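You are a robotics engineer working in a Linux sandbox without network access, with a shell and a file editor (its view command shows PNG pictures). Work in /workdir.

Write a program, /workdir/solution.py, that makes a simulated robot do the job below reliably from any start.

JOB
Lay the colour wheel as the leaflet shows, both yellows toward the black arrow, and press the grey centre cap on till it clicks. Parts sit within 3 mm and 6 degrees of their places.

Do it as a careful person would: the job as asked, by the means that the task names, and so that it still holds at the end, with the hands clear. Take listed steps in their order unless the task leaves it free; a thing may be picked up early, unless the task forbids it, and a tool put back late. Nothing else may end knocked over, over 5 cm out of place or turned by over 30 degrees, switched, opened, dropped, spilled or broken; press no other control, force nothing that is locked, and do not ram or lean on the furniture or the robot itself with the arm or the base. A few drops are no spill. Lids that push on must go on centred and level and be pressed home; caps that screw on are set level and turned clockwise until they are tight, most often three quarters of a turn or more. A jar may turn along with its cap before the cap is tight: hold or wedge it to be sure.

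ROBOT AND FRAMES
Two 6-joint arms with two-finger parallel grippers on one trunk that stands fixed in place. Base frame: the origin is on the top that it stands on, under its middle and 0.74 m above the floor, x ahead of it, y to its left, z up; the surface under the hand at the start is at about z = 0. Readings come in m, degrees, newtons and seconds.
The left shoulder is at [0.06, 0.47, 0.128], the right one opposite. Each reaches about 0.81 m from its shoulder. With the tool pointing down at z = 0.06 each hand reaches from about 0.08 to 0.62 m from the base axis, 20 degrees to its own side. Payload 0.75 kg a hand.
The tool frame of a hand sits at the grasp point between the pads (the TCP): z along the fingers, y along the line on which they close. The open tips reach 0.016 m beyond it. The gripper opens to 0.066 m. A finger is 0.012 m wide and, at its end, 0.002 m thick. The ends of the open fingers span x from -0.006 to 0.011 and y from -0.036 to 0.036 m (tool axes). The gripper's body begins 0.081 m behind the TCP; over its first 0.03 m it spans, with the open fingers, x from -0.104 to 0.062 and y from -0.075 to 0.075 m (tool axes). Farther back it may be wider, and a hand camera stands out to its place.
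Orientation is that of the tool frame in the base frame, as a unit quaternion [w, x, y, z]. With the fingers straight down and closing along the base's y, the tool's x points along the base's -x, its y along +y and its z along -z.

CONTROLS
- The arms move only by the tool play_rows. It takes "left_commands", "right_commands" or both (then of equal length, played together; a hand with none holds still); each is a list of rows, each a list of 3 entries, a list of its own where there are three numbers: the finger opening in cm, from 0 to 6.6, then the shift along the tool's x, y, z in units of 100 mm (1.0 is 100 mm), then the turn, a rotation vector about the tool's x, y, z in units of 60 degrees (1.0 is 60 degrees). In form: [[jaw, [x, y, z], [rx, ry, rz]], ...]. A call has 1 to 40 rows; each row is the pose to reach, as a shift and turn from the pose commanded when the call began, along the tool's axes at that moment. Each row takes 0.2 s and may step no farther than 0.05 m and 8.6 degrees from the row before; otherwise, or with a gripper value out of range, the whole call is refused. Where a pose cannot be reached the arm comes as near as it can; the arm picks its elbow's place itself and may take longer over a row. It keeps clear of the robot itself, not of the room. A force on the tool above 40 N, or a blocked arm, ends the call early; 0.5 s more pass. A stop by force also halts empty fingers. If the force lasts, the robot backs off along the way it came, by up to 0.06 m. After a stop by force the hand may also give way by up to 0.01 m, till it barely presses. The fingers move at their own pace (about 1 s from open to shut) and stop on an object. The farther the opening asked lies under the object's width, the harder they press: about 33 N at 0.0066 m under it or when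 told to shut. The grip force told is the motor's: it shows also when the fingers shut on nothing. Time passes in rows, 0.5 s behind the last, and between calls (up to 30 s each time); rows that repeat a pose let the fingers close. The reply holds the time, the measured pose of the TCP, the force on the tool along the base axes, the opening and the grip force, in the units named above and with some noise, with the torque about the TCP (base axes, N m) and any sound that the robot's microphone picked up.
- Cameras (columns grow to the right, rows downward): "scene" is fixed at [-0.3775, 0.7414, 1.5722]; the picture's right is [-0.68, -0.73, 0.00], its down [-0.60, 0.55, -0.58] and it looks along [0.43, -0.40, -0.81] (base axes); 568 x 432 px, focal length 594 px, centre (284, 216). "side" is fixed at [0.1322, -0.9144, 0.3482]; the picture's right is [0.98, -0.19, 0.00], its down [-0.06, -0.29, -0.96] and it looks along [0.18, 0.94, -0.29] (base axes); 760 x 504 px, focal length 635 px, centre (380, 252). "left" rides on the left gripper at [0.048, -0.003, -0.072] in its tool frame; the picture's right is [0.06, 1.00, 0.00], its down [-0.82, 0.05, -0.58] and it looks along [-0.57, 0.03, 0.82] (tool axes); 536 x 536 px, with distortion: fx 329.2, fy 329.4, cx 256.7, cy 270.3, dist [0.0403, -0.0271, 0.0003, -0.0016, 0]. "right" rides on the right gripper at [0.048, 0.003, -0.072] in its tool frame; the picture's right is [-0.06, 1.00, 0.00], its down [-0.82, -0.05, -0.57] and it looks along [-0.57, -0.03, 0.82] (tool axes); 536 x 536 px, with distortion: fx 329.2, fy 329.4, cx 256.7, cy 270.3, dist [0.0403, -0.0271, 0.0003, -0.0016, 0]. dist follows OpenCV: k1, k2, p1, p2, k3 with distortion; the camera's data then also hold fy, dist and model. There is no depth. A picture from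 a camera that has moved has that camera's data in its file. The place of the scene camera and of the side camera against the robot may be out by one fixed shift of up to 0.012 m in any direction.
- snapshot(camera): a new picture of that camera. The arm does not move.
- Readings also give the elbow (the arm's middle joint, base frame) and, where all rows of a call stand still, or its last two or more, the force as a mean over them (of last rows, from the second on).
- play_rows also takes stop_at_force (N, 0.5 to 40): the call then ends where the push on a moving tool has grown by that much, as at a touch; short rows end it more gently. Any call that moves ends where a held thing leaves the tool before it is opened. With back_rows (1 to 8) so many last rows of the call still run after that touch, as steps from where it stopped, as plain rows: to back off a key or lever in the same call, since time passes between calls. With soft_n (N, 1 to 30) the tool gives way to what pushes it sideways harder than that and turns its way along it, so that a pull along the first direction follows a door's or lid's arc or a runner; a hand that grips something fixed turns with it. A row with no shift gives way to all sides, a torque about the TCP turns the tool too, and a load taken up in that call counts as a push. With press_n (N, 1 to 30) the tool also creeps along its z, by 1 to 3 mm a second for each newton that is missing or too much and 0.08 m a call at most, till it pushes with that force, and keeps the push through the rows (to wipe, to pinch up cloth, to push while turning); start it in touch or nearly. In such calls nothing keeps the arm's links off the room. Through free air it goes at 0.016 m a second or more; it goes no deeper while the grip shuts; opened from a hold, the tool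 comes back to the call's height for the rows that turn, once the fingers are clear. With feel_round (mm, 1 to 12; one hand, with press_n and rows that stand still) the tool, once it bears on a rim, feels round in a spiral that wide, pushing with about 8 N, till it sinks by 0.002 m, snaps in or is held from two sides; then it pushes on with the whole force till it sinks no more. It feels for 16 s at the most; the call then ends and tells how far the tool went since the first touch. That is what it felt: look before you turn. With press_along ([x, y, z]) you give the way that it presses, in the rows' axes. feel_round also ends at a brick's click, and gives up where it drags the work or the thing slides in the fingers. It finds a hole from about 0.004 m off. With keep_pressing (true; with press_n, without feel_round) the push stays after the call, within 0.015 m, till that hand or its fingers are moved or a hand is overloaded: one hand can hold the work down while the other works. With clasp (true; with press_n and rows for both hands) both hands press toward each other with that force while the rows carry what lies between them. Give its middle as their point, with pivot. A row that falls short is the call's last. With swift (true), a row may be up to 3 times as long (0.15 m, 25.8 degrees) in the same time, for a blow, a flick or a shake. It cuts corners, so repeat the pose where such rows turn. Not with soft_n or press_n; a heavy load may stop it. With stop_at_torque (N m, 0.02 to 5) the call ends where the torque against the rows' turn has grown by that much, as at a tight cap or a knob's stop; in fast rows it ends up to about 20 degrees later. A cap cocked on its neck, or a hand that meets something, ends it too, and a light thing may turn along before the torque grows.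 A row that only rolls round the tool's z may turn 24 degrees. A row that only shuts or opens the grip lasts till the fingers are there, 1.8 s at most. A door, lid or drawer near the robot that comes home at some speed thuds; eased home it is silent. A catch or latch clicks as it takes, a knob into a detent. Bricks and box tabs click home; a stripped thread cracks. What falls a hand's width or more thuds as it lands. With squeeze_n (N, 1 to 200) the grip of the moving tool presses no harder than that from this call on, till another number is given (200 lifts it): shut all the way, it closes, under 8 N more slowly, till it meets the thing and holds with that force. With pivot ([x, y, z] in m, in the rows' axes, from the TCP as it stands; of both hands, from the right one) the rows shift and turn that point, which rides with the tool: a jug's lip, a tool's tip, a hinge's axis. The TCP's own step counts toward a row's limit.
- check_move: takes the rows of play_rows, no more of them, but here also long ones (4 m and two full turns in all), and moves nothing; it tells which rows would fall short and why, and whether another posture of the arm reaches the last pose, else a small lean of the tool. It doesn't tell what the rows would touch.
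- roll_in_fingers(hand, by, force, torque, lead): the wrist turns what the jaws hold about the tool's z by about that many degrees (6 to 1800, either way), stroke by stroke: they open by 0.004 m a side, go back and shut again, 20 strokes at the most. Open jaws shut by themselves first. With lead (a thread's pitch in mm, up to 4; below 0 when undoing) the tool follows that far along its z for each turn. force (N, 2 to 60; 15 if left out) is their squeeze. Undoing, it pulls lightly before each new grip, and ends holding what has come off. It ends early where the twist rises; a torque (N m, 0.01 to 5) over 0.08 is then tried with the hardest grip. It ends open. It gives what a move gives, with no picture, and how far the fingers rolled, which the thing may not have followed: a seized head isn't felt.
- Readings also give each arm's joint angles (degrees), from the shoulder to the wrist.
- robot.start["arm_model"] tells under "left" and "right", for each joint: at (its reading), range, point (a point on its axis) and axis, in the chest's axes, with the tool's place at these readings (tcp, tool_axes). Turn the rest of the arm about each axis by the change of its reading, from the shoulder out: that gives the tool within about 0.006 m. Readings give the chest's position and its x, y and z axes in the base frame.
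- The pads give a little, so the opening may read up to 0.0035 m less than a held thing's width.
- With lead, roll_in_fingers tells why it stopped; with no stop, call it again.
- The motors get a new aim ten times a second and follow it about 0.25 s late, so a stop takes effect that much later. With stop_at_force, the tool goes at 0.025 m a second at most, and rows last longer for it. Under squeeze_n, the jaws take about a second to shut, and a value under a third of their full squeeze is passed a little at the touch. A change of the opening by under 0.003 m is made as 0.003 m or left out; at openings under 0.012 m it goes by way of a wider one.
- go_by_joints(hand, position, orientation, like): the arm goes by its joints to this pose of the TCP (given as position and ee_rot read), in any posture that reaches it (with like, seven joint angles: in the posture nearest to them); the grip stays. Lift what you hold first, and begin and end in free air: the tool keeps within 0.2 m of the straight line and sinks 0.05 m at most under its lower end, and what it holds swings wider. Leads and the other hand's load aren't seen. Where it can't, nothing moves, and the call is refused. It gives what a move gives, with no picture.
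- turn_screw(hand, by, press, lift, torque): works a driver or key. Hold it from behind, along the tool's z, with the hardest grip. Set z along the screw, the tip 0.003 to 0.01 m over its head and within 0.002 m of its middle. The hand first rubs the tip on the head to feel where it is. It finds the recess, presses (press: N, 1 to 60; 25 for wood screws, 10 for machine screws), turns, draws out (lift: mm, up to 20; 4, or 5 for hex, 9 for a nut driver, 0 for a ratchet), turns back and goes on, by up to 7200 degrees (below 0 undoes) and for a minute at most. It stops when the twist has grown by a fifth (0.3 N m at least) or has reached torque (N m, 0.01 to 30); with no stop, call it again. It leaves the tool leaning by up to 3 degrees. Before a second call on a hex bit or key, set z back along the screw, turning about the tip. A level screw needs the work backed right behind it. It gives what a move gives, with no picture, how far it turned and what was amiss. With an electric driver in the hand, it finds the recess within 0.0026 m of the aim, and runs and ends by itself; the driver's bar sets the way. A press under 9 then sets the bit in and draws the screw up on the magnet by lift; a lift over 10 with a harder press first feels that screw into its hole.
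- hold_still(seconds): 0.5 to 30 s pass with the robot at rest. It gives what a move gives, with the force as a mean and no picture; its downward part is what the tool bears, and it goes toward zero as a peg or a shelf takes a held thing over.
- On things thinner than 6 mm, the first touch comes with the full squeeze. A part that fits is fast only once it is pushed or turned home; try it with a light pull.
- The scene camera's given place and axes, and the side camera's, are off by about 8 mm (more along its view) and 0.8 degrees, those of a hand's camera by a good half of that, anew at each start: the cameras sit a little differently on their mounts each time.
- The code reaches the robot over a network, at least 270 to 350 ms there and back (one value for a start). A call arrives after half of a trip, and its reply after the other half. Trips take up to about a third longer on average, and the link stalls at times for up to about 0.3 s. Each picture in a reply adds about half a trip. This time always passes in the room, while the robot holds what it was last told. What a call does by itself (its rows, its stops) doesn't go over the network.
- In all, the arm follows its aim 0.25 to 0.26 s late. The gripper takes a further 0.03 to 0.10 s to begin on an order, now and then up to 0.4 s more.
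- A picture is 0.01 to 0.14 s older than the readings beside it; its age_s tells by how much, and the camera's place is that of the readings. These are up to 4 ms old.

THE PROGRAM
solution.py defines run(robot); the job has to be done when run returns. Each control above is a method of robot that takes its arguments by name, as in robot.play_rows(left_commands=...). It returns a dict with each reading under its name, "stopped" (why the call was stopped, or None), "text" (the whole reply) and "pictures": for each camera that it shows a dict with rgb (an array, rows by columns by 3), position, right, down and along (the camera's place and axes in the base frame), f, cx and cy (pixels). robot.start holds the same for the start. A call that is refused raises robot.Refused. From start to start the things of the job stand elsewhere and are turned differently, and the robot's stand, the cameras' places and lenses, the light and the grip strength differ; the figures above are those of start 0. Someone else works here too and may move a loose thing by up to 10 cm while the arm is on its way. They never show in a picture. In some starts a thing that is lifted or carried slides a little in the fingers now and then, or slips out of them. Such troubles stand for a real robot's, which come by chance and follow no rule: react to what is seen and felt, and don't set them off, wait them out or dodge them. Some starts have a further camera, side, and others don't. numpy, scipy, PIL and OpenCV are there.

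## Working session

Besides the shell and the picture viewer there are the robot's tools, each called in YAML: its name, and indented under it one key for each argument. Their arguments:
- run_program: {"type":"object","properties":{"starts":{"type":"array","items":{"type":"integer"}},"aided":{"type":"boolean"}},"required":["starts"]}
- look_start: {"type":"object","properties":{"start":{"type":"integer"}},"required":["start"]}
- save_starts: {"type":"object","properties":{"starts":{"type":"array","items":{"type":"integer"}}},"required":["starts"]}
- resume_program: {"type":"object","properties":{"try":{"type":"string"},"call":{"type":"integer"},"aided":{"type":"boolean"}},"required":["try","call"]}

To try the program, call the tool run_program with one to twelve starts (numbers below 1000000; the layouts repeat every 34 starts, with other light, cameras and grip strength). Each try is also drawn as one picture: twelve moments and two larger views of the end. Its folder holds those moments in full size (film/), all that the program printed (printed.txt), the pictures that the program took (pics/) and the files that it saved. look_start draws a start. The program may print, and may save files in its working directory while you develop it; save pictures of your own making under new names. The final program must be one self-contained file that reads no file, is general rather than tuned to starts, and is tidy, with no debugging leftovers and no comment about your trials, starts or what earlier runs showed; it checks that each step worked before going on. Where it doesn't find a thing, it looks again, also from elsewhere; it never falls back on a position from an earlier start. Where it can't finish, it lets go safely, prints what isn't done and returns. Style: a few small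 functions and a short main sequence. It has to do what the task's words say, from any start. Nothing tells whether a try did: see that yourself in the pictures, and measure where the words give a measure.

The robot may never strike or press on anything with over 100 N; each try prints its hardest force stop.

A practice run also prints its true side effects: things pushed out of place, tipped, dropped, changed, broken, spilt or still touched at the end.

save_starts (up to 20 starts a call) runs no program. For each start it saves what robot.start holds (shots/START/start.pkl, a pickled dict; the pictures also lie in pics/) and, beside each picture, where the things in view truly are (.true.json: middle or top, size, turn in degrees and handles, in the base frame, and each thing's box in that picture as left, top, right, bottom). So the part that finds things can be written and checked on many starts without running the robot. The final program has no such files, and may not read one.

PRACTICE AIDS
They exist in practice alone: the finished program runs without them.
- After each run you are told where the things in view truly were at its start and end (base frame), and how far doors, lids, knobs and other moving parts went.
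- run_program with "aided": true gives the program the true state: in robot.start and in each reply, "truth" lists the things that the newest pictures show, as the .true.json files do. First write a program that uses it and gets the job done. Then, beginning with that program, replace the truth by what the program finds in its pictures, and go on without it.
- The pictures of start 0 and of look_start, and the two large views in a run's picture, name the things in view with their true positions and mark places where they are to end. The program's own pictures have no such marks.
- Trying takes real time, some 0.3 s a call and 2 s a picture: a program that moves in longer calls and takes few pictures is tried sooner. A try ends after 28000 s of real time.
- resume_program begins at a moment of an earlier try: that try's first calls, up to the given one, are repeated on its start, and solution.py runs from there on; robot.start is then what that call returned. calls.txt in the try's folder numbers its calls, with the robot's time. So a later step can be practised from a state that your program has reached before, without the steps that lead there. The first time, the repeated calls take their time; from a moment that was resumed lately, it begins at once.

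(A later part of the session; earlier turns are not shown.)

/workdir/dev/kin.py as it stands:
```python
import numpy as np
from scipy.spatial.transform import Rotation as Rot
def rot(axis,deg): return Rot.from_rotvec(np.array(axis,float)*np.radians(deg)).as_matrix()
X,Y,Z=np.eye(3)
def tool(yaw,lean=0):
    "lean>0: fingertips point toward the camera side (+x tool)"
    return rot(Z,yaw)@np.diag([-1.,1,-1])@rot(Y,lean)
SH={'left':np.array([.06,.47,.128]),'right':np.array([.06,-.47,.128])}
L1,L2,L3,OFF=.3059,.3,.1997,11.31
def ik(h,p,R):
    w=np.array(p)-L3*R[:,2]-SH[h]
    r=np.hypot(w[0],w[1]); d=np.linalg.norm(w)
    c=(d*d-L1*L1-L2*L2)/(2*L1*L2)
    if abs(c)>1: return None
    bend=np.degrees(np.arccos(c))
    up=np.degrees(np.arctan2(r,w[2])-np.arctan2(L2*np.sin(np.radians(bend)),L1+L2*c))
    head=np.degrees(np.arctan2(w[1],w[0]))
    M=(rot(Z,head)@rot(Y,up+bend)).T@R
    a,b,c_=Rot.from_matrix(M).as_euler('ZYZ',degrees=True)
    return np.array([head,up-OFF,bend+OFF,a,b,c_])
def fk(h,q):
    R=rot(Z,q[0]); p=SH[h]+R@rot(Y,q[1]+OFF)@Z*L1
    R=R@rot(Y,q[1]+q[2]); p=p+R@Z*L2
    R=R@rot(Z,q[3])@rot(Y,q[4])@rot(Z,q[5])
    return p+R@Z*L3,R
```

```bash
cd /workdir; head -104 runs/005_start10/printed.txt | sed 's/gap 0.066//; s/  */ /g' | cut -c1-170
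```

```text
go r cmd [ 300. -420. 250.] err [4.4 3.1 2.5] [0.11 0.69 0.11] dq [ 0.29 1.39 -1.63 0.26 0.89 0.19] F [8.3, 1.1, 4.2] t 1.9 
go l cmd [300. 420. 250.] err [4.6 0.5 5.5] [-0.11 0.34 -0.34] dq [ 0.47 1.11 -1.97 -0.18 1.18 0.8 ] F [7.2, -1.4, 3.9] t 5.5 
jump l cmd [300. 300. 150.] err [-0.4 1.2 -0.2] [ 0.11 0.34 -0.23] dq [ 0.22 0.05 -0.01 -0.11 0.31 0.48] F [0.8, 0.2, 5.5] t 7.0 
wait l cmd [300. 300. 150.] err [-0.3 1.2 -1.3] [ 0.11 0.34 -0.11] dq [ 0.23 0.12 0.13 -0.11 0.09 0.37] F [1.4, -0.4, 4.6] t 8.3 
wait l cmd [300. 300. 150.] err [-0.5 1.3 -1.5] [ 0.11 0.34 -0.23] dq [ 0.22 0.09 0.21 -0.11 0.05 0.48] F [1.8, -0.6, 3.5] t 9.6 
wait l cmd [300. 300. 150.] err [-0.6 1.3 -1.8] [ 0.11 0.34 -0.23] dq [ 0.21 0.09 0.26 -0.11 -0.01 0.47] F [1.4, -0.7, 3.0] t 10.9 
wait l cmd [300. 300. 150.] err [-0.7 1.3 -1.7] [ 0.11 0.34 -0.23] dq [ 0.2 0.07 0.26 -0.11 0.01 0.46] F [-0.3, -0.1, 2.2] t 12.2 
wait l cmd [300. 300. 150.] err [-0.8 1.4 -1.9] [ 0.11 0.34 -0.23] dq [ 0.2 0.06 0.32 -0.11 -0.03 0.46] F [0.2, 0.4, 2.8] t 13.5 
wait l cmd [300. 300. 150.] err [-0.9 1.4 -2.1] [ 0.23 0.34 -0.23] dq [ 0.13 0.1 0.32 -0.01 -0. 0.36] F [-0.2, 0.2, 2.2] t 14.8 
wait l cmd [300. 300. 150.] err [-1. 1.4 -2.2] [ 0.23 0.34 -0.23] dq [ 0.12 0.09 0.35 -0.01 -0.02 0.35] F [-1.2, 1.2, 2.9] t 16.2 
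wait l cmd [300. 300. 150.] err [-1.1 1.5 -2.5] [ 0.23 0.46 -0.23] dq [ 0.17 0.14 0.36 -0.08 0.01 0.42] F [-0.6, 1.2, 1.6] t 17.5 
wait l cmd [300. 300. 150.] err [-1.2 1.5 -2.8] [ 0.23 0.46 -0.23] dq [ 0.16 0.14 0.42 -0.08 -0.05 0.41] F [-0.4, 0.8, 1.8] t 21.3 
wait l cmd [300. 300. 150.] err [-1.3 1.5 -3.1] [ 0.23 0.46 -0.23] dq [ 0.14 0.14 0.47 -0.08 -0.11 0.4 ] F [-1.7, 1.5, 1.5] t 25.1 
wait l cmd [300. 300. 150.] err [-1.4 1.5 -3.6] [ 0.34 0.57 -0.23] dq [ 0.11 0.26 0.45 -0.05 -0.05 0.36] F [-1.2, 1.6, 1.9] t 35.9 
go l cmd [350. 100. 80.] err [-3.4 3.9 -8.1] [ 0.69 0.57 -0.23] dq [-0.02 0.13 1.42 -0.03 -0.66 0.22] F [-6.5, 10.0, -2.5] t 38.3 
wait l cmd [350. 100. 80.] err [-3. 3.4 -7.9] [ 0.57 0.57 -0.23] dq [ 0.01 0.18 1.3 -0.1 -0.68 0.27] F [-7.0, 9.9, -1.3] t 39.6 
wait l cmd [350. 100. 80.] err [-2.9 3.2 -7.6] [ 0.57 0.57 -0.23] dq [ 0. 0.2 1.21 -0.1 -0.6 0.27] F [-6.7, 7.9, -1.3] t 40.9 
wait l cmd [350. 100. 80.] err [-2.8 3. -7.5] [ 0.57 0.57 -0.23] dq [-0. 0.23 1.13 -0.1 -0.56 0.26] F [-5.9, 8.5, 0.1] t 42.2 
wait l cmd [350. 100. 80.] err [-2.7 2.9 -7.5] [ 0.57 0.57 -0.23] dq [-0. 0.26 1.09 -0.1 -0.54 0.26] F [-6.1, 7.8, -0.2] t 43.5 
wait l cmd [350. 100. 80.] err [-2.7 2.8 -7.5] [ 0.57 0.57 -0.23] dq [-0.01 0.27 1.06 -0.1 -0.53 0.25] F [-5.9, 5.6, -0.5] t 44.8 
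wait l cmd [350. 100. 80.] err [-2.6 2.6 -7.7] [ 0.57 0.57 -0.23] dq [-0.01 0.33 1.01 -0.1 -0.54 0.25] F [-4.4, 5.4, 0.7] t 46.1 
wait l cmd [350. 100. 80.] err [-2.6 2.6 -7.7] [ 0.57 0.57 -0.23] dq [-0.01 0.33 1.01 -0.1 -0.54 0.25] F [-4.4, 5.1, -1.0] t 47.4 
wait l cmd [350. 100. 80.] err [-2.5 2.5 -7.7] [ 0.57 0.57 -0.23] dq [-0.01 0.35 0.97 -0.1 -0.52 0.25] F [-4.6, 6.0, 0.0] t 48.7 
wait l cmd [350. 100. 80.] err [-2.4 2.3 -7.7] [ 0.57 0.57 -0.23] dq [-0.02 0.39 0.9 -0.1 -0.49 0.25] F [-3.6, 4.4, 0.5] t 52.5 
wait l cmd [350. 100. 80.] err [-2.3 2.2 -7.8] [ 0.57 0.57 -0.23] dq [-0.01 0.43 0.87 -0.1 -0.49 0.25] F [-3.0, 3.4, -0.1] t 56.4 
step0 l cmd [351. 100. 80.] err [-3.4 2.2 -7.8] [ 0.57 0.57 -0.23] dq [-0.12 0.3 1.08 -0.1 -0.58 0.14] F [-6.3, 7.4, -1.7] t 57.4 
step0 l cmd [352. 100. 80.] err [-3.5 2.1 -6.5] [ 0.57 0.57 -0.11] dq [-0.14 0.22 0.95 -0.1 -0.37 0.01] F [-7.8, 10.4, -1.0] t 58.4 
step0 l cmd [353. 100. 80.] err [-3.5 2.1 -6.3] [ 0.57 0.57 -0.11] dq [-0.14 0.2 0.94 -0.1 -0.33 0.01] F [-7.8, 9.2, -1.7] t 59.4 
step0 l cmd [354. 100. 80.] err [-4.2 2.5 -6.2] [ 0.57 0.57 -0.11] dq [-0.17 0.05 1.16 -0.1 -0.41 -0.03] F [-5.9, 6.9, -1.2] t 60.4 
step0 l cmd [355. 100. 80.] err [-4.2 2.6 -7. ] [ 0.69 0.69 -0.11] dq [-0.16 0.19 1.09 -0.12 -0.32 -0.01] F [-8.1, 9.0, -1.4] t 61.4 
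step0 l cmd [354. 100. 80.] err [-2.9 2.5 -6.8] [ 0.57 0.57 -0.11] dq [-0.05 0.24 0.97 -0.1 -0.41 0.1 ] F [-4.9, 6.8, -0.9] t 62.5 
step0 l cmd [353. 100. 80.] err [-1.9 2.5 -6.8] [ 0.57 0.57 -0.11] dq [ 0.05 0.36 0.77 -0.1 -0.33 0.19] F [-0.4, 1.9, 1.1] t 63.5 
step0 l cmd [352. 100. 80.] err [-0.9 2.5 -6.8] [ 0.57 0.57 -0.11] dq [ 0.14 0.48 0.58 -0.1 -0.25 0.29] F [-0.5, 2.5, 0.5] t 64.5 
step0 l cmd [351. 100. 80.] err [ 0.1 2.5 -6.9] [ 0.69 0.69 -0.11] dq [ 0.25 0.71 0.22 -0.12 0.04 0.4 ] F [3.1, -4.2, 1.6] t 65.5 
step0 l cmd [350. 100. 80.] err [ 0.6 2.3 -7.1] [ 0.69 0.69 -0.11] dq [ 0.28 0.81 0.1 -0.12 0.06 0.43] F [3.5, -4.0, 2.8] t 66.5 
step1 l cmd [350. 101. 80.] err [ 0.2 1.8 -8.1] [ 0.8 0.69 -0.11] dq [ 0.17 0.96 0.05 -0.04 0.05 0.3 ] F [4.9, -5.7, 1.7] t 67.5 
step1 l cmd [350. 102. 80.] err [ 0. 1. -8.4] [ 0.8 0.8 -0.11] dq [ 0.13 1.12 -0.15 -0.14 0.16 0.29] F [5.0, -6.0, 2.5] t 68.5 
step1 l cmd [350. 103. 80.] err [-0.8 1.2 -9.4] [ 1.03 0.92 -0.11] dq [ 0.05 1.23 -0.12 -0.08 0.27 0.19] F [5.8, -8.2, 1.4] t 69.6 
step1 l cmd [350. 104. 80.] err [ -2. 1.4 -12. ] [ 1.15 1.03 -0.11] dq [-0.04 1.34 0.22 -0.1 -0.03 0.1 ] F [7.5, -9.8, 0.0] t 70.6 
step1 l cmd [350. 105. 80.] err [ -2.2 0.7 -12.2] [ 1.15 1.03 -0.11] dq [-0.12 1.43 0.11 -0.1 -0.01 0.03] F [8.4, -10.8, -0.5] t 71.6 
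step1 l cmd [350. 104. 80.] err [ -2.3 1.8 -12.2] [ 1.15 1.03 -0.11] dq [-0.04 1.26 0.4 -0.1 -0.12 0.1 ] F [5.2, -8.0, -0.8] t 72.6 
step1 l cmd [350. 103. 80.] err [ -2.3 2.9 -12.1] [ 1.15 1.03 -0.11] dq [ 0.04 1.09 0.65 -0.1 -0.21 0.19] F [1.0, -2.1, -2.1] t 73.6 
step1 l cmd [350. 102. 80.] err [ -2.2 3.8 -11.9] [ 1.15 1.03 -0.11] dq [ 0.12 0.96 0.83 -0.1 -0.25 0.27] F [-2.3, 2.2, -1.6] t 74.7 
step1 l cmd [350. 101. 80.] err [ -1.9 4.3 -11.3] [ 1.15 1.03 -0.11] dq [ 0.18 0.88 0.84 -0.1 -0.18 0.33] F [-3.9, 6.8, -3.2] t 75.7 
step1 l cmd [350. 100. 80.] err [-1.3 4.6 -9.8] [ 0.92 0.92 -0.11] dq [ 0.29 0.64 0.93 -0.16 -0.28 0.45] F [-4.9, 7.3, -1.7] t 76.7 
step2 l cmd [350. 100. 81.] err [ -1.6 3.9 -10.5] [ 1.03 0.92 -0.11] dq [ 0.18 0.8 0.8 -0.08 -0.22 0.32] F [-5.5, 7.1, -2.8] t 77.7 
step2 l cmd [350. 100. 82.] err [ -1.6 3.9 -11.1] [ 1.03 0.92 -0.11] dq [ 0.18 0.84 0.86 -0.08 -0.32 0.32] F [-4.8, 6.8, -2.3] t 78.7 
step2 l cmd [350. 100. 83.] err [ -1.7 3.9 -11.9] [ 1.03 0.92 -0.11] dq [ 0.17 0.87 0.96 -0.08 -0.46 0.31] F [-4.9, 5.7, -2.0] t 79.7 
step2 l cmd [350. 100. 84.] err [ -1.8 4.1 -12.2] [ 1.15 1.03 -0.11] dq [ 0.18 0.95 0.89 -0.1 -0.31 0.33] F [-4.0, 6.3, -3.4] t 80.7 
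step2 l cmd [350. 100. 85.] err [ -1.9 4.1 -12.7] [ 1.15 1.03 -0.11] dq [ 0.17 0.97 0.97 -0.1 -0.4 0.32] F [-3.9, 5.4, -3.2] t 81.8 
step2 l cmd [350. 100. 84.] err [ -1.8 3.7 -11.2] [ 1.15 1.03 -0.11] dq [ 0.15 0.95 0.7 -0.1 -0.11 0.3 ] F [-2.7, 3.9, -1.5] t 82.8 
step2 l cmd [350. 100. 83.] err [ -1.7 3.6 -10. ] [ 1.15 1.03 -0.11] dq [ 0.15 0.9 0.54 -0.1 0.1 0.3 ] F [-1.1, 2.8, 0.2] t 83.8 
step2 l cmd [350. 100. 82.] err [-1.5 3.2 -8.9] [ 1.03 0.92 -0.11] dq [ 0.13 0.81 0.46 -0.08 0.11 0.27] F [-2.2, 1.7, 0.1] t 84.8 
step2 l cmd [350. 100. 81.] err [-1. 2.9 -8.1] [ 0.92 0.8 -0.11] dq [ 0.15 0.76 0.38 -0.06 0.07 0.28] F [1.7, -1.3, 1.0] t 85.8 
step2 l cmd [350. 100. 80.] err [-0.6 2.5 -7.2] [ 0.69 0.69 -0.11] dq [ 0.18 0.65 0.39 -0.12 -0.07 0.33] F [2.5, -3.7, 1.9] t 86.8 
go l cmd [300. 420. 250.] err [ 0.9 -0.6 -6.9] [0.34 1.49 0.11] dq [-0.12 1.12 0.41 0.03 0. -0.23] F [0.4, -0.5, -5.7] t 90.2 
jump r cmd [ 300. -300. 150.] err [-0.6 -0.1 -0.1] [-0.23 0.23 0.23] dq [ 0.09 0.11 -0.09 -0.06 0.3 -0.12] F [2.0, -0.2, 4.6] t 91.7 
wait r cmd [ 300. -300. 150.] err [-0.5 -0.2 -0.4] [-0.23 0.23 0.11] dq [ 0.06 0.13 -0.05 -0.06 0.24 -0.04] F [0.3, 1.2, 5.2] t 93.0 
wait r cmd [ 300. -300. 150.] err [-0.7 -0.3 -0.7] [-0.23 0.34 0.23] dq [ 0.02 0.17 -0.03 0.01 0.28 -0.21] F [1.0, 0.2, 4.0] t 94.3 
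wait r cmd [ 300. -300. 150.] err [-0.8 -0.4 -0.9] [-0.34 0.34 0.23] dq [ 0.08 0.2 -0.02 -0.09 0.3 -0.12] F [0.3, -0.9, 4.2] t 95.6 
wait r cmd [ 300. -300. 150.] err [-0.9 -0.5 -1.2] [-0.34 0.34 0.23] dq [ 0.08 0.19 0.05 -0.09 0.24 -0.13] F [-0.1, -0.7, 3.7] t 96.9 
wait r cmd [ 300. -300. 150.] err [-1. -0.5 -1.4] [-0.34 0.34 0.23] dq [ 0.09 0.18 0.09 -0.09 0.2 -0.12] F [0.1, -0.9, 3.1] t 98.2 
wait r cmd [ 300. -300. 150.] err [-1. -0.6 -1.6] [-0.34 0.34 0.23] dq [ 0.07 0.18 0.13 -0.09 0.16 -0.13] F [-0.3, 0.0, 2.8] t 99.5 
wait r cmd [ 300. -300. 150.] err [-1.1 -0.4 -2.1] [-0.46 0.46 0.23] dq [ 0.13 0.32 0.09 -0.11 0.23 -0.06] F [-0.5, -0.5, 2.9] t 100.9 
wait r cmd [ 300. -300. 150.] err [-1.2 -0.5 -2.2] [-0.46 0.46 0.23] dq [ 0.13 0.3 0.13 -0.11 0.21 -0.07] F [-0.2, 0.2, 3.2] t 102.2 
wait r cmd [ 300. -300. 150.] err [-1.3 -0.6 -2.6] [-0.46 0.46 0.23] dq [ 0.13 0.3 0.22 -0.11 0.13 -0.07] F [-0.3, -1.3, 1.9] t 106.0 
wait r cmd [ 300. -300. 150.] err [-1.4 -0.8 -2.8] [-0.46 0.46 0.23] dq [ 0.11 0.27 0.28 -0.11 0.09 -0.09] F [-0.4, -1.0, 2.3] t 109.8 
wait r cmd [ 300. -300. 150.] err [-1.5 -0.9 -3.6] [-0.46 0.57 0.23] dq [ 0.06 0.35 0.36 -0.05 0.02 -0.16] F [-0.3, 0.4, 1.3] t 120.6 
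go r cmd [ 350. -100. 80.] err [-1.6 -4. -8.6] [-0.92 0.46 0.11] dq [-0.06 0.43 1.04 -0.22 -0.46 -0.1 ] F [-8.2, -10.8, -0.9] t 123.0 
wait r cmd [ 350. -100. 80.] err [-1.1 -3.4 -8.5] [-0.8 0.46 0.11] dq [-0.09 0.51 0.88 -0.14 -0.47 -0.16] F [-7.4, -9.1, -1.2] t 124.3 
wait r cmd [ 350. -100. 80.] err [-1. -3.3 -8.4] [-0.8 0.46 0.11] dq [-0.09 0.53 0.83 -0.14 -0.44 -0.16] F [-7.0, -8.8, -1.8] t 125.6 
wait r cmd [ 350. -100. 80.] err [-0.9 -3.1 -8.4] [-0.8 0.34 0.11] dq [-0.05 0.52 0.84 -0.24 -0.51 -0.09] F [-6.0, -8.0, -1.3] t 126.9 
wait r cmd [ 350. -100. 80.] err [-0.8 -3. -8.3] [-0.8 0.34 0.11] dq [-0.05 0.54 0.78 -0.24 -0.48 -0.09] F [-6.0, -7.3, -0.5] t 128.2 
wait r cmd [ 350. -100. 80.] err [-0.7 -2.9 -8.3] [-0.8 0.34 0.11] dq [-0.06 0.57 0.74 -0.24 -0.46 -0.09] F [-5.3, -7.3, -0.8] t 129.5 
wait r cmd [ 350. -100. 80.] err [-0.6 -2.5 -8.1] [-0.8 0.34 0.11] dq [-0.03 0.62 0.6 -0.24 -0.39 -0.07] F [-5.4, -6.7, 0.1] t 130.8 
wait r cmd [ 350. -100. 80.] err [-0.5 -2.5 -8.1] [-0.8 0.34 0.11] dq [-0.04 0.64 0.59 -0.24 -0.38 -0.08] F [-5.4, -5.5, -1.0] t 132.1 
wait r cmd [ 350. -100. 80.] err [-0.5 -2.4 -8.1] [-0.8 0.34 0.11] dq [-0.04 0.65 0.56 -0.24 -0.37 -0.08] F [-4.7, -5.7, -1.0] t 133.4 
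wait r cmd [ 350. -100. 80.] err [-0.4 -2.2 -8.2] [-0.8 0.34 0.11] dq [-0.03 0.7 0.5 -0.24 -0.36 -0.07] F [-3.0, -4.2, -0.5] t 137.2 
wait r cmd [ 350. -100. 80.] err [-0.3 -2.1 -8.3] [-0.8 0.46 0.11] dq [-0.07 0.78 0.39 -0.14 -0.25 -0.14] F [-3.3, -3.9, 1.1] t 141.0 
step0 r cmd [ 351. -100. 80.] err [-1.3 -2.1 -8.4] [-0.8 0.46 0.11] dq [ 0.02 0.67 0.59 -0.14 -0.35 -0.04] F [-4.9, -5.9, -0.1] t 142.1 
step0 r cmd [ 352. -100. 80.] err [-2.6 -2.5 -8.3] [-0.92 0.57 0.11] dq [ 0.11 0.55 0.76 -0.12 -0.24 0.03] F [-7.6, -9.3, -1.5] t 143.1 
step0 r cmd [ 353. -100. 80.] err [-3.4 -2.5 -8.3] [-0.92 0.57 0.11] dq [ 0.19 0.46 0.91 -0.12 -0.3 0.11] F [-8.0, -10.4, -2.1] t 144.1 
step0 r cmd [ 354. -100. 80.] err [-3.5 -3.3 -7.9] [-0.92 0.57 0. ] dq [ 0.14 0.3 1.09 -0.13 -0.32 0.17] F [-8.1, -10.6, -2.1] t 145.1 
step0 r cmd [ 355. -100. 80.] err [-3.2 -2.4 -7.9] [-0.92 0.46 0. ] dq [ 0.21 0.42 0.89 -0.22 -0.31 0.28] F [-8.1, -10.8, -1.1] t 146.1 
step0 r cmd [ 354. -100. 80.] err [-2.2 -2.3 -7.8] [-0.92 0.57 0. ] dq [ 0.09 0.6 0.59 -0.13 -0.11 0.13] F [-6.8, -7.3, -1.6] t 147.1 
step0 r cmd [ 353. -100. 80.] err [-1.1 -2.2 -7.8] [-0.92 0.57 0. ] dq [-0.01 0.74 0.35 -0.13 -0.01 0.03] F [-2.1, -3.4, -0.2] t 148.1 
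step0 r cmd [ 352. -100. 80.] err [-0.2 -2.1 -7.8] [-0.92 0.57 -0.11] dq [-0.09 0.86 0.15 -0.12 0.06 0.06] F [0.6, 0.6, 1.2] t 149.2 
step0 r cmd [ 351. -100. 80.] err [ 0.4 -1.9 -7.9] [-0.92 0.57 0. ] dq [-0.13 0.97 -0.01 -0.12 0.11 -0.09] F [5.8, 6.2, 2.4] t 150.2 
step0 r cmd [ 350. -100. 80.] err [ 0.2 -1.1 -8.2] [-0.92 0.57 0. ] dq [-0.05 1.08 -0.13 -0.12 0.13 -0.01] F [4.5, 4.7, 2.4] t 151.2 
step1 r cmd [350. -99. 80.] err [ 0. -2.2 -8.3] [-0.92 0.57 0. ] dq [-0.12 0.9 0.18 -0.12 -0.01 -0.08] F [5.7, 5.2, 1.6] t 152.2 
step1 r cmd [350. -98. 80.] err [-1. -2.5 -8.6] [-0.92 0.57 -0.11] dq [-0.04 0.76 0.48 -0.12 -0.16 0.11] F [-0.5, -0.4, 1.1] t 153.2 
step1 r cmd [350. -97. 80.] err [-1.1 -3.5 -8.6] [-0.92 0.57 0. ] dq [-0.11 0.6 0.75 -0.12 -0.27 -0.07] F [-1.0, -3.9, -0.4] t 154.2 
step1 r cmd [350. -96. 80.] err [-1.6 -4.1 -8.1] [-1.03 0.69 -0.11] dq [-0.11 0.52 0.77 -0.09 -0.06 0.03] F [-6.6, -8.7, -1.4] t 155.3 
step1 r cmd [350. -95. 80.] err [-1.1 -4.1 -7.4] [-0.92 0.46 -0.11] dq [-0.12 0.38 0.86 -0.21 -0.24 0.06] F [-7.9, -11.1, -1.6] t 156.3 
step1 r cmd [350. -96. 80.] err [-1. -3. -7.3] [-0.8 0.46 -0.11] dq [-0.07 0.49 0.66 -0.14 -0.23 0.08] F [-7.3, -9.1, -1.0] t 157.3 
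step1 r cmd [350. -97. 80.] err [-1. -1.9 -7.2] [-0.8 0.46 -0.11] dq [ 0.01 0.65 0.37 -0.14 -0.11 0.17] F [-2.3, -3.6, 1.0] t 158.3 
step1 r cmd [350. -98. 80.] err [-1. -0.8 -7.3] [-0.92 0.46 -0.11] dq [ 0.12 0.88 0.01 -0.21 0.11 0.3 ] F [2.3, 3.8, 2.9] t 159.3 
step1 r cmd [350. -99. 80.] err [-2. -0.8 -8.7] [-1.03 0.69 0. ] dq [ 0.17 1.01 0.09 -0.09 0.14 0.2 ] F [4.6, 6.0, 2.4] t 160.3 
step1 r cmd [ 350. -100. 80.] err [-1.8 -0.2 -8.8] [-1.03 0.69 0. ] dq [ 0.2 1.13 -0.09 -0.1 0.2 0.23] F [5.0, 6.8, 2.8] t 161.4 
step2 r cmd [ 350. -100. 81.] err [ -1.2 -0.7 -10. ] [-1.03 0.69 0. ] dq [ 0.1 1.2 0.04 -0.1 -0. 0.13] F [5.4, 6.3, 0.6] t 162.4 
step2 r cmd [ 350. -100. 82.] err [ -1.3 -0.8 -11.1] [-1.03 0.69 0. ] dq [ 0.1 1.24 0.2 -0.1 -0.2 0.14] F [3.5, 3.9, -1.3] t 163.4 
step2 r cmd [ 350. -100. 83.] err [ -1.5 -1.1 -12. ] [-1.15 0.8 0. ] dq [ 0.09 1.33 0.23 -0.08 -0.16 0.12] F [3.1, 3.7, -1.6] t 164.4 
step2 r cmd [ 350. -100. 84.] err [ -1.9 -1.4 -12.9] [-1.26 0.8 0. ] dq [ 0.14 1.35 0.37 -0.15 -0.24 0.19] F [3.6, 3.7, -2.2] t 165.4 
step2 r cmd [ 350. -100. 85.] err [ -2.5 -2.1 -13.7] [-1.37 1.03 -0.11] dq [ 0.1 1.38 0.5 -0.03 -0.15 0.22] F [1.0, 1.5, -3.0] t 166.4 
```

```bash
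cd /workdir; cat > dev/vis0.py <<'E'
import numpy as np, cv2, pickle, sys
sys.path.insert(0,'/workdir/dev')
from kin import *
from scipy.ndimage import map_coordinates
np.set_printoptions(precision=2,suppress=True,linewidth=200)
def pose(R,p):
    T=np.eye(4); T[:3,:3]=R; T[:3,3]=p; return T
def campose(p):
    R=np.stack([p['right'],p['down'],p['along']],1); u,_,v=np.linalg.svd(R)
    return pose(u@v,p['position'])
def proj(p,P):
    x,y=P[:,0]/P[:,2],P[:,1]/P[:,2]; k1,k2,p1,p2,k3=p['dist']
    r=x*x+y*y; s=1+k1*r+k2*r*r
    return np.stack([(x*s+2*p1*x*y+p2*(r+2*x*x))*p['f']+p['cx'],(y*s+p1*(r+2*y*y)+2*p2*x*y)*p['fy']+p['cy']],1)
def ap(T,P): return P@T[:3,:3].T+T[:3,3]
def inset(poly,d):
    poly=np.array(poly,float); e=np.roll(poly,-1,0)-poly; n=np.stack([-e[:,1],e[:,0]],1)/np.linalg.norm(e,axis=1)[:,None]
    m=np.roll(n,1,0)
    return poly+d*(n+m)/(1+(n*m).sum(1))[:,None]
def pol(r,a): return [r*np.cos(np.radians(a)),r*np.sin(np.radians(a))]
def pockets(Rt=.077,Ri=.0797,Ro=.117,w=.002,nf=4):
    kite=inset([[0,0],pol(Rt/2,30),pol(Rt,90),pol(Rt/2,150)],w)
    tri=inset([pol(Rt,30),pol(Rt,90),pol(Rt,150)],w)
    seg=inset([pol(Ri,75)]+[pol(Ro,a) for a in np.linspace(75,105,nf+1)]+[pol(Ri,105)],w)
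    out=[]
    for k in range(3): out.append(kite@rot(Z,-120*k)[:2,:2].T)
    for k in range(3): out.append(tri@rot(Z,-60-120*k)[:2,:2].T)
    for k in range(12): out.append(seg@rot(Z,-30*k)[:2,:2].T)
    return out
def samples(polys,step=.003,margin=.002):
    P,N,I=[],[],[]
    for j,q in enumerate(polys):
        for i,(a,b) in enumerate(zip(q,np.roll(q,-1,0))):
            L=np.linalg.norm(b-a); t=(b-a)/L
            n=max(1,int((L-2*margin)/step))
            for s in (np.arange(n)+.5)/n:
                P.append([*(a+t*(margin+s*(L-2*margin))),0]); N.append([-t[1],t[0],0]); I.append((j,i))
    return np.array(P),np.array(N),np.array(I)
def search(p,g,T,P,N,rng):
    Pc=ap(T,P); u=proj(p,Pc); Tn=np.cross(N,Z)
    t=proj(p,ap(T,P+Tn*1e-4))-u; t/=np.linalg.norm(t,axis=1)[:,None]
    n=np.stack([-t[:,1],t[:,0]],1); d=proj(p,ap(T,P+N*1e-4))-u; n*=np.sign((n*d).sum(1))[:,None]
    s=np.arange(-rng-1,rng+1.01,.5)
    uv=u[:,None]+n[:,None]*s[None,:,None]
    pr=sum(map_coordinates(g,[uv[...,1]+k*t[:,1:2],uv[...,0]+k*t[:,0:1]],order=1,mode='nearest') for k in(-1,0,1))/3
    gr=pr[:,:-2]-pr[:,2:]; s=s[1:-1]
    k=gr[:,1:-1].argmax(1)+1; i=np.arange(len(k)); a,b,c=gr[i,k-1],gr[i,k],gr[i,k+1]
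    off=s[k]+.25*(a-c)/np.minimum(a-2*b+c,-1e-6)
    ok=(b>8)&(b>=a)&(b>=c)&(Pc[:,2]>.02)&(u>4).all(1)&(u<531).all(1)&(np.hypot(Pc[:,0],Pc[:,1])<1.2*Pc[:,2])&(pr[:,-1]>45)
    return u,n,off,ok
def fit(p,T,P,N,rs=(12,8,5,3,2,2)):
    g=cv2.GaussianBlur(p['rgb'].astype(np.float32).mean(2),(0,0),.6)
    for r in rs:
        u,n,off,ok=search(p,g,T,P,N,r)
        tg=u+n*off[:,None]
        for it in range(4):
            u0=proj(p,ap(T,P)); res=((tg-u0)*n).sum(1)
            J=np.stack([((proj(p,ap(T@dT(e*1e-5),P))-u0)*n).sum(1)/1e-5 for e in np.eye(6)],1)
            w=ok/(1+(res/(r/5))**2)
            x=np.linalg.solve(J.T@(J*w[:,None])+np.eye(6)*1e-3,J.T@(w*res)); T=T@dT(x)
    return T,res,ok,tg,n
def dT(x): return pose(Rot.from_rotvec(x[3:]).as_matrix(),x[:3])
def coarse(p,T,polys):
    g=p['rgb'].astype(np.float32).mean(2)
    s=.001; a=np.arange(-.19,.19,s); gx,gy=np.meshgrid(a,a)
    Pc=ap(T,np.stack([gx.ravel(),gy.ravel(),0*gx.ravel()],1)); m=proj(p,Pc); m[np.hypot(Pc[:,0],Pc[:,1])>1.2*Pc[:,2]]=-9
    m=m.reshape(len(a),len(a),2).astype(np.float32)
    im=cv2.remap(g,m[...,0],m[...,1],cv2.INTER_LINEAR); val=(im>45).astype(np.float32)
    hp=(im-cv2.GaussianBlur(im*val,(0,0),6)/(cv2.GaussianBlur(val,(0,0),6)+1e-3))*val
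    best=None
    for yaw in np.arange(-8,8.1,2):
      for sc in (.88,.94,1,1.06,1.12):
        t=np.ones((280,280),np.float32)
        for q in polys: cv2.fillPoly(t,[np.round(((q*sc)@rot(Z,yaw)[:2,:2].T/s+140)*16).astype(np.int32)],0,cv2.LINE_8,4)
        t-=cv2.GaussianBlur(t,(0,0),6)
        r=cv2.matchTemplate(hp,t,cv2.TM_CCORR)/np.linalg.norm(t); _,v,_,l=cv2.minMaxLoc(r)
        if best is None or v>best[0]: best=(v,yaw,sc,l)
    v,yaw,sc,l=best
    T=T@pose(rot(Z,yaw),[(l[0]+140)*s-.19,(l[1]+140)*s-.19,0]); T[:3,3]/=sc
    return T
E
cat > dev/an1.py <<'E'
from vis0 import *
polys=pockets(); P,N,I=samples(polys)
out=[]
for run,(bx,by,yaw) in (('005_start10',(.39,0,-90)),('005_start12',(.412,.117,-88))):
    B=pose(rot(Z,yaw),[bx,by,.018])
    for l in pickle.load(open(f'runs/{run}/log.pkl','rb')):
        if 'pics' not in l: continue
        p=l['pics'][l['hand']]; C=campose(p)
        T=coarse(p,np.linalg.inv(C)@B,polys)
        T,res,ok,tg,n=fit(p,T,P,N)
        Ct=B@np.linalg.inv(T)
        er=Rot.from_matrix(Ct[:3,:3]@C[:3,:3].T).as_rotvec(degrees=True)
        o=l['last']; h=l['hand']
        print(run[-2:],h[0],np.array(o[h+'_joint angles'])[[0,1,3,4,5,6]].round(),'dp',(Ct[:3,3]-C[:3,3])*1000,'dr',er,'n',(ok&(abs(res)<1)).sum(),ok.sum(),'%.2f'%np.median(abs(res[ok])))
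        out.append(dict(run=run,l=l,T=T,B=B,res=res,ok=ok,tg=tg,n=n))
pickle.dump(out,open('dev/an1.pkl','wb'))
E
PYTHONPATH=dev python3 dev/an1.py | sed 's/  */ /g'
```

```text
Traceback (most recent call last):
  File "/workdir/dev/an1.py", line 1, in <module>
    from vis0 import *
  File "/workdir/dev/vis0.py", line 1, in <module>
    import numpy as np, cv2, pickle, sys
ModuleNotFoundError: No module named 'cv2'
```

```bash
cd /workdir; echo $PYTHONPATH; python3 dev/an1.py | sed 's/  */ /g'
```

```text
10 l [61. 31. 76. -5. 71. 54.] dp [-4.69 3.58 -0.63] dr [-1.54 0.57 1.93] n 544 562 0.21
10 l [ 53. 45. 34. 5. 98. 127.] dp [-1.68 -1.37 2.32] dr [-1.31 1.09 1.72] n 406 406 0.23
10 l [55. 52. 35. -1. 94. 62.] dp [-4.57 2.83 -0.05] dr [-1.45 0.43 1.72] n 393 432 0.19
10 l [60. 37. 54. -2. 88. 32.] dp [-2.75 4.98 0.13] dr [-1.47 0.65 1.74] n 643 643 0.23
10 l [ 53. 42. 54. 4. 77. -26.] dp [ 1.05 4.78 -1.72] dr [-1.43 0.63 1.91] n 437 468 0.26
10 l [ 56. 43. 32. 10. 108. 79.] dp [-4.33 2.84 1.97] dr [-1.16 0.61 1.71] n 643 648 0.25
10 l [ 43. 39. 66. 17. 68. 116.] dp [-2.54 -0.98 2.08] dr [-1.14 0.58 2.12] n 256 278 0.18
10 l [52. 39. 47. 1. 91. -3.] dp [ 0.12 6.3 -1.3 ] dr [-1.53 0.7 1.65] n 480 491 0.20
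10 l [60. 27. 62. 0. 94. 21.] dp [-2.06 5.82 -0.33] dr [-1.42 0.54 1.72] n 703 707 0.21
10 l [ 70. 17. 83. -12. 74. 56.] dp [-5.17 4.25 -0.4 ] dr [-1.65 0.85 1.71] n 773 773 0.22
10 l [ 47. 46. 38. 0. 97. -38.] dp [ 2.29 5.38 -1.94] dr [-1.39 0.34 1.64] n 567 577 0.18
10 l [ 54. 34. 60. -3. 88. -88.] dp [ 4.12 1.46 -1.33] dr [-1.36 0.47 1.71] n 472 475 0.29
10 l [57. 23. 73. -7. 73. 30.] dp [-3.19 5.3 -0.9 ] dr [-1.69 0.72 1.68] n 697 702 0.23
10 l [ 49. 28. 66. 7. 83. -56.] dp [ 3.25 4.69 -2.44] dr [-1.43 0.59 1.83] n 616 617 0.21
10 l [ 62. 50. 42. -7. 97. 136.] dp [-4.52 -2.86 0.29] dr [-1.37 0.46 1.71] n 322 326 0.23
10 l [58. 19. 78. -4. 79. 32.] dp [-3.6 5.14 -0.74] dr [-1.61 0.59 1.76] n 666 669 0.22
10 l [ 57. 37. 45. 5. 106. 38.] dp [-2.72 5.64 0.65] dr [-1.27 0.54 1.72] n 664 668 0.20
10 l [ 48. 39. 38. 2. 101. -37.] dp [ 2.67 5.93 -1.86] dr [-1.41 0.52 1.56] n 648 649 0.19
10 l [47. 54. 33. 14. 99. 72.] dp [-3.74 2.56 1.24] dr [-1.03 0.5 1.85] n 329 353 0.16
10 l [ 45. 40. 54. 10. 77. 138.] dp [-1.11 -1.4 1.77] dr [-1.43 0.92 1.94] n 373 377 0.21
10 l [ 50. 28. 72. 7. 71. -34.] dp [ 1.47 5.3 -2.13] dr [-1.46 0.66 1.93] n 602 629 0.23
10 l [59. 20. 74. -6. 80. 35.] dp [-3.58 5.3 -0.82] dr [-1.66 0.67 1.68] n 725 728 0.23
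10 r [ 59. 40. 39. -0. 104. -10.] dp [ 6.35 -9.17 0.5 ] dr [-3.87 -0.52 -2.98] n 716 720 0.14
10 r [64. 33. 59. -8. 86. 66.] dp [ 5.77 -6.77 -4.38] dr [-4.17 -1.48 -2.71] n 555 583 0.13
10 r [ 61. 47. 35. -12. 95. -105.] dp [11.07 -7.45 -1.18] dr [-3.3 0.63 -3.55] n 504 547 0.23
10 r [ 54. 38. 55. -6. 89. -93.] dp [10.68 -6.62 -0.74] dr [-3.87 0.63 -2.61] n 398 409 0.15
10 r [ 49. 52. 34. 3. 90. 143.] dp [ 4.97 -2.28 -9.4 ] dr [-5.36 1.03 -2.48] n 256 276 0.14
10 r [55. 53. 32. -0. 95. 19.] dp [ 3.96 -8.62 -1.59] dr [-4.03 -0.18 -2.7 ] n 330 346 0.23
10 r [ 45. 41. 54. 11. 84. -74.] dp [ 8.07 -7.53 -3.09] dr [-4.11 1.6 -1.46] n 560 586 0.13
10 r [52. 46. 48. 11. 85. 97.] dp [ 3.53 -2.82 -7.47] dr [-5.64 0.35 -1.43] n 294 313 0.10
10 r [52. 40. 62. 18. 80. 88.] dp [ 3.12 -3.78 -5.71] dr [-5.39 0.79 -0.46] n 274 278 0.30
10 r [58. 24. 70. 0. 80. -0.] dp [ 7.35 -9.59 -1.75] dr [-3.8 -0.33 -2.12] n 689 692 0.12
10 r [58. 45. 45. 0. 92. 2.] dp [ 6.14 -8.57 -0.07] dr [-4.01 -0.63 -2.39] n 467 514 0.16
10 r [ 44. 42. 35. 7. 101. -63.] dp [ 6.61 -8.7 -2.63] dr [-3.92 1.46 -2.65] n 665 666 0.11
10 r [ 52. 42. 49. -2. 92. -100.] dp [10.79 -6.64 -1.73] dr [-4.1 0.97 -2.52] n 326 336 0.15
10 r [ 54. 43. 52. 4. 78. -29.] dp [ 7.45 -9.13 -1.81] dr [-3.78 0.45 -1.9 ] n 368 385 0.12
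10 r [ 67. 41. 50. -12. 94. 101.] dp [ 6.94 -4.63 -5.66] dr [-4.46 -1.88 -3.05] n 425 451 0.13
10 r [ 60. 46. 41. -13. 98. -74.] dp [ 9.6 -7.69 2.12] dr [-3.14 -0.22 -3.3 ] n 426 443 0.17
10 r [60. 46. 36. -4. 96. 57.] dp [ 4.06 -6.29 -3.9 ] dr [-4.33 -0.89 -3.04] n 570 596 0.20
10 r [ 50. 30. 59. 13. 85. 125.] dp [ 6.21 -1.87 -9.26] dr [-5.45 1.32 -1.52] n 465 473 0.18
10 r [56. 37. 42. -2. 93. 11.] dp [ 5.74 -8.84 -2.03] dr [-3.68 -0.06 -2.96] n 677 680 0.16
10 r [ 51. 42. 37. -2. 105. -31.] dp [ 5.65 -8.44 0.62] dr [-3.81 0.2 -3.06] n 646 648 0.12
10 r [58. 44. 53. 5. 87. 69.] dp [ 4.27 -5.62 -3.96] dr [-5.13 -0.75 -1.7 ] n 466 469 0.25
10 r [ 57. 34. 53. -7. 85. -143.] dp [12.78 -5. -5.28] dr [-3.88 1.29 -2.93] n 403 414 0.15
12 l [ 50. 16. 100. -4. 61. 44.] dp [0.06 5.27 0.76] dr [-0.15 2.06 -2. ] n 524 530 0.24
12 l [ 42. 24. 70. 6. 84. 115.] dp [2.83 2.81 2.09] dr [-1.32 2.12 -2.77] n 416 416 0.21
12 l [ 66. 25. 66. -14. 95. 110.] dp [-0.44 2.3 -0.99] dr [ 0.53 2.94 -2.51] n 664 668 0.21
12 l [ 53. 27. 71. -15. 82. -92.] dp [ 5.87 3.63 -2.6 ] dr [ 0.37 2.75 -2.33] n 435 447 0.28
12 l [46. 31. 73. -1. 76. 52.] dp [1.26 5.15 1.05] dr [-0.77 2.15 -2.41] n 426 461 0.24
12 l [50. 18. 84. -1. 76. 22.] dp [1.26 5.63 1.09] dr [-0.41 2.19 -2.48] n 612 613 0.24
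12 l [ 55. 27. 69. -6. 90. 122.] dp [0.61 2.03 0.85] dr [-0.57 2.68 -2.55] n 495 496 0.27
12 l [62. 27. 63. -6. 92. 97.] dp [-0.07 2.93 0.16] dr [ 0.03 2.56 -2.74] n 723 725 0.23
12 l [ 46. 38. 45. -1. 98. -109.] dp [ 7.2 2.56 -2.58] dr [-0.63 2.22 -3.16] n 370 373 0.25
12 l [ 42. 28. 82. 5. 66. -39.] dp [ 3.25 6.02 -0.76] dr [-0.67 1.47 -2.26] n 375 402 0.28
12 l [60. 21. 72. -7. 86. 62.] dp [0.48 4.14 0.81] dr [ 0.25 2.43 -2.66] n 694 696 0.20
12 l [ 41. 39. 38. -4. 110. -32.] dp [6.52 5.72 0.16] dr [-0.78 2.7 -3.36] n 558 558 0.21
12 l [46. 36. 57. 2. 90. 73.] dp [2.62 3.58 2.37] dr [-0.91 2.54 -2.71] n 498 502 0.24
12 l [45. 22. 70. 9. 94. 66.] dp [2.11 4.35 3.63] dr [-1.54 2.28 -2.83] n 498 503 0.20
12 l [ 31. 27. 84. 20. 64. 101.] dp [2.5 4.29 2.29] dr [-1.84 0.64 -2.26] n 199 200 0.15
12 l [ 41. 21. 76. 2. 80. -15.] dp [2.95 6.08 0.61] dr [-0.64 1.9 -2.79] n 434 436 0.19
12 l [48. 10. 87. 0. 86. 10.] dp [1.52 5.6 1.06] dr [-0.7 2.24 -2.67] n 677 681 0.20
12 l [ 59. -1. 106. -10. 66. 47.] dp [-1.21 5.2 -0.31] dr [ 0.64 1.99 -2.15] n 730 731 0.20
12 l [ 42. 27. 59. -0. 95. -55.] dp [ 5.54 5.01 -0.71] dr [-0.71 2.12 -3.12] n 509 509 0.22
12 l [ 56. 32. 70. -15. 84. -69.] dp [ 5.78 4.02 -2.14] dr [ 0.44 3.09 -2.14] n 334 337 0.33
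12 l [47. 31. 59. 2. 97. 23.] dp [3.14 5.42 2.3 ] dr [-0.96 2.63 -2.88] n 486 491 0.22
12 l [49. 24. 69. 2. 95. 15.] dp [2.67 5.6 1.63] dr [-1.03 2.51 -2.79] n 657 660 0.24
12 r [ 58. 36. 52. 3. 83. -17.] dp [ -0.74 -17.42 4.28] dr [-0.58 1.22 -0.83] n 741 746 0.30
12 r [55. 43. 35. 1. 92. -4.] dp [ -3.95 -16.23 4.59] dr [-0.66 1.21 -0.7 ] n 713 719 0.30
12 r [61. 42. 53. 2. 74. -7.] dp [ -1.99 -17.15 3.71] dr [-0.67 1.18 -0.99] n 595 610 0.32
12 r [ 59. 39. 42. 2. 90. -12.] dp [ -1.51 -17.5 4.56] dr [-0.65 1.18 -0.76] n 814 820 0.28
12 r [57. 36. 49. 2. 87. -9.] dp [ -2.67 -16.5 5.05] dr [-0.64 1.2 -0.79] n 786 791 0.30
12 r [63. 42. 42. -4. 88. 22.] dp [ -6.78 -13.08 4.67] dr [-0.97 1.12 -0.94] n 710 713 0.30
12 r [ 56. 52. 35. 8. 85. -43.] dp [ 4.8 -18.27 3.73] dr [-0.38 1.31 -0.66] n 471 475 0.32
12 r [57. 46. 51. 2. 73. -9.] dp [ -2.95 -16.31 3.49] dr [-0.63 1.18 -1.06] n 601 604 0.31
12 r [65. 43. 48. -8. 79. 32.] dp [ -8.07 -11.43 3.76] dr [-1.07 1.13 -1.15] n 687 689 0.33
12 r [ 56. 49. 36. 6. 90. -43.] dp [ 4.79 -17.42 4.6 ] dr [-0.37 1.26 -0.66] n 533 534 0.31
12 r [ 55. 39. 51. 4. 82. -21.] dp [ -0.68 -17.27 4.49] dr [-0.52 1.27 -0.82] n 654 656 0.32
12 r [64. 39. 48. -3. 86. 20.] dp [ -6.39 -13.27 5.46] dr [-1.04 1.1 -0.92] n 780 783 0.29
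12 r [64. 33. 54. -3. 84. 12.] dp [ -5.4 -14.56 5.24] dr [-0.95 1.11 -0.94] n 762 769 0.29
12 r [ 55. 48. 41. 2. 78. -10.] dp [ -3.14 -16.7 3.39] dr [-0.55 1.29 -0.88] n 671 672 0.33
12 r [ 56. 53. 39. 14. 76. 132.] dp [3.73 4.01 8.43] dr [-1.01 2.5 -0.29] n 292 302 0.38
12 r [ 60. 53. 38. 3. 76. -11.] dp [ -1.32 -17.19 3.32] dr [-0.68 1.21 -0.93] n 494 513 0.34
12 r [ 68. 48. 40. -10. 86. 55.] dp [-9.71 -6.86 3.95] dr [-1.33 1.14 -1.19] n 612 614 0.31
12 r [59. 48. 36. 2. 87. -9.] dp [ -1.97 -17.1 4.5 ] dr [-0.66 1.2 -0.73] n 739 743 0.32
12 r [65. 52. 37. -7. 80. 32.] dp [ -8.21 -11.45 3.45] dr [-1.06 1.12 -1.17] n 626 626 0.31
12 r [ 56. 40. 45. 7. 85. -29.] dp [ 1.78 -18.48 3.61] dr [-0.47 1.31 -0.63] n 738 742 0.31
12 r [ 56. 40. 44. 2. 89. -13.] dp [ -1.79 -16.71 5.14] dr [-0.57 1.2 -0.74] n 756 759 0.30
12 r [62. 44. 41. -3. 90. 20.] dp [ -6.69 -12.7 5.4 ] dr [-0.98 1.11 -0.89] n 724 735 0.28
```

```bash
cd /workdir; cat > dev/an2.py <<'E'
from vis0 import *
from scipy.optimize import least_squares
D=pickle.load(open('dev/an1.pkl','rb'))
def quat(q): return Rot.from_quat([q[1],q[2],q[3],q[0]]).as_matrix()
for run in ('005_start10','005_start12'):
  for h in ('left','right'):
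    S=[d for d in D if d['run']==run and d['l']['hand']==h]
    Ms=[np.linalg.inv(pose(quat(d['l']['last'][h+'_ee_rot']),d['l']['last'][h+'_position']))@campose(d['l']['pics'][h]) for d in S]
    M=pose(Rot.from_matrix([m[:3,:3] for m in Ms]).mean().as_matrix(),np.mean([m[:3,3] for m in Ms],0))
    print(run,h,(M[:3,3]*1000),M[:3,:3].T.round(4).tolist())
    Q=[];dirs=[]
    for d in S:
        T=campose(d['l']['pics'][h])@np.linalg.inv(M); Q.append(ik(h,T[:3,3],T[:3,:3]))
    def model(x,q,flex):
        up=np.radians(q[1]+OFF); fo=np.radians(q[1]+q[2])
        dq=x[:6].copy()
        if flex: dq[1]+=x[13]*(np.sin(up)*.55+.45*np.sin(fo)); dq[2]+=x[14]*np.sin(fo)
        p,R=fk(h,q+dq); return pose(R,p)@M@dT(np.r_[x[6:9]/1000,np.radians(x[9:12])])
    for flex in (0,1):
        def res(x,raw=False):
            r=[]
            for d,q in zip(S,Q):
                B=d['B'].copy(); B[2,3]+=x[12]/1000
                Ct=B@np.linalg.inv(d['T']); C=model(x,q,flex)
                tip=np.linalg.inv(M)[:3,3]
                r.append(np.r_[(ap(Ct,tip)-ap(C,tip))*1000,Rot.from_matrix(Ct[:3,:3]@C[:3,:3].T).as_rotvec(degrees=True)*5])
            if raw: return np.array(r)
            return np.r_[np.ravel(r),x[:6]/3*.4,x[6:9]/3*.4,x[9:12]/.4*.4,x[12]/3*.4,x[13:]/2*.4]
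        x=least_squares(res,np.zeros(15)).x; r=res(x,True)
        print('  dq',x[:6],'cam',x[6:12],'z',x[12].round(2),'flex',x[13:],'rms',r[:,:3].std(0),r[:,3:].std(0)/5)
# geometry residual by edge
polys=pockets(); P,N,I=samples(polys)
acc={}
for d in D:
    p=d['l']['pics'][d['l']['hand']]; T=d['T']
    sc=((proj(p,ap(T,P+N*1e-4))-proj(p,ap(T,P)))*d['n']).sum(1)/1e-1
    cam=np.linalg.inv(T)[:3,3]; facing=((cam-P)*N).sum(1)>0
    for k in np.where(d['ok']&(abs(d['res'])<1.5))[0]:
        j,i=I[k]; acc.setdefault((min(j//3,2),i,facing[k]),[]).append(d['res'][k]/sc[k])
for k in sorted(acc): print([int(a) for a in k],len(acc[k]),'%.2f %.2f'%(np.median(acc[k]),np.std(acc[k])))
E
python3 dev/an2.py | sed 's/  */ /g'
```

```text
005_start10 left [ 47.23 -3.29 -71.72] [[0.0601, 0.9982, 0.0001], [-0.8163, 0.0492, -0.5756], [-0.5745, 0.0345, 0.8177]]
 dq [ 0.33 -0.71 0.56 -1.26 -0.64 -1.33] cam [ 4.36 -1.25 -4.68 -0.06 0.03 -0.09] z 6.97 flex [0. 0.] rms [0.49 0.5 0.75] [0.06 0.13 0.08]
 dq [ 0.34 -1.58 1.21 -1.26 -0.64 -1.32] cam [ 4.29 -1.45 -4.35 -0.03 0.04 -0.08] z 6.87 flex [ 0.97 -0.63] rms [0.5 0.52 0.45] [0.06 0.12 0.08]
005_start10 right [ 47.3 2.9 -71.75] [[-0.0592, 0.9982, 0.0007], [-0.8169, -0.048, -0.5748], [-0.5738, -0.0346, 0.8183]]
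 dq [-0.44 2.5 -2.43 -2.31 3.79 1.85] cam [-2.86 -4.07 0.34 -0.79 -0.13 -0. ] z -9.24 flex [0. 0.] rms [0.5 1.37 0.99] [0.19 0.16 0.08]
 dq [-0.44 4.25 -1.18 -2.3 3.8 1.85] cam [-2.87 -4.17 0.47 -0.79 -0.13 -0. ] z -9.5 flex [-1.94 -1.31] rms [0.51 1.37 0.46] [0.2 0.15 0.08]
005_start12 left [ 47.71 -3. -71.69] [[0.0588, 0.9983, -0.0001], [-0.8164, 0.048, -0.5755], [-0.5745, 0.0339, 0.8178]]
 dq [ 1.09 0.45 -0.15 -2.02 0.72 3.9 ] cam [-0.47 0.77 -4.48 0.14 -0.03 0.07] z 1.48 flex [0. 0.] rms [0.49 0.49 0.46] [0.09 0.15 0.05]
 dq [ 1.09 0.49 -0.23 -2.02 0.72 3.9 ] cam [-0.47 0.77 -4.49 0.14 -0.04 0.07] z 1.43 flex [-0.05 0.08] rms [0.49 0.49 0.44] [0.09 0.15 0.05]
005_start12 right [ 45.09 2.38 -68.94] [[-0.0604, 0.9982, 0.0003], [-0.8163, -0.0492, -0.5756], [-0.5745, -0.035, 0.8178]]
 dq [-0.79 0.32 -0.44 1.11 1.66 0.07] cam [ -0.95 -5.45 -13.08 -0.32 -0.41 -0.27] z 1.23 flex [0. 0.] rms [0.22 0.33 0.18] [0.05 0.07 0.03]
 dq [-0.79 0.3 -0.5 1.11 1.66 0.07] cam [ -0.95 -5.46 -13.07 -0.32 -0.41 -0.27] z 1.23 flex [0.02 0.06] rms [0.22 0.33 0.18] [0.05 0.07 0.03]
[0, 0, 0] 967 0.20 0.21
[0, 0, 1] 980 0.25 0.21
[0, 1, 0] 1191 0.14 0.12
[0, 1, 1] 2222 0.10 0.18
[0, 2, 0] 1339 0.08 0.13
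[0, 2, 1] 2240 0.07 0.18
[0, 3, 0] 1070 0.19 0.20
[0, 3, 1] 1021 0.22 0.19
[1, 0, 0] 975 0.01 0.10
[1, 0, 1] 2450 0.01 0.18
[1, 1, 0] 967 0.01 0.09
[1, 1, 1] 2359 0.02 0.22
[1, 2, 0] 4796 0.30 0.22
[1, 2, 1] 2548 0.32 0.19
[2, 0, 0] 2421 0.22 0.18
[2, 0, 1] 2377 0.23 0.19
[2, 1, 0] 229 -0.10 0.07
[2, 1, 1] 998 -0.03 0.16
[2, 2, 0] 323 -0.12 0.07
[2, 2, 1] 1196 -0.04 0.17
[2, 3, 0] 293 -0.13 0.07
[2, 3, 1] 1238 -0.05 0.17
[2, 4, 0] 246 -0.11 0.06
[2, 4, 1] 1084 -0.03 0.17
[2, 5, 0] 2859 0.18 0.19
[2, 5, 1] 2466 0.19 0.20
[2, 6, 0] 6059 -0.18 0.25
[2, 6, 1] 1943 -0.21 0.15
```

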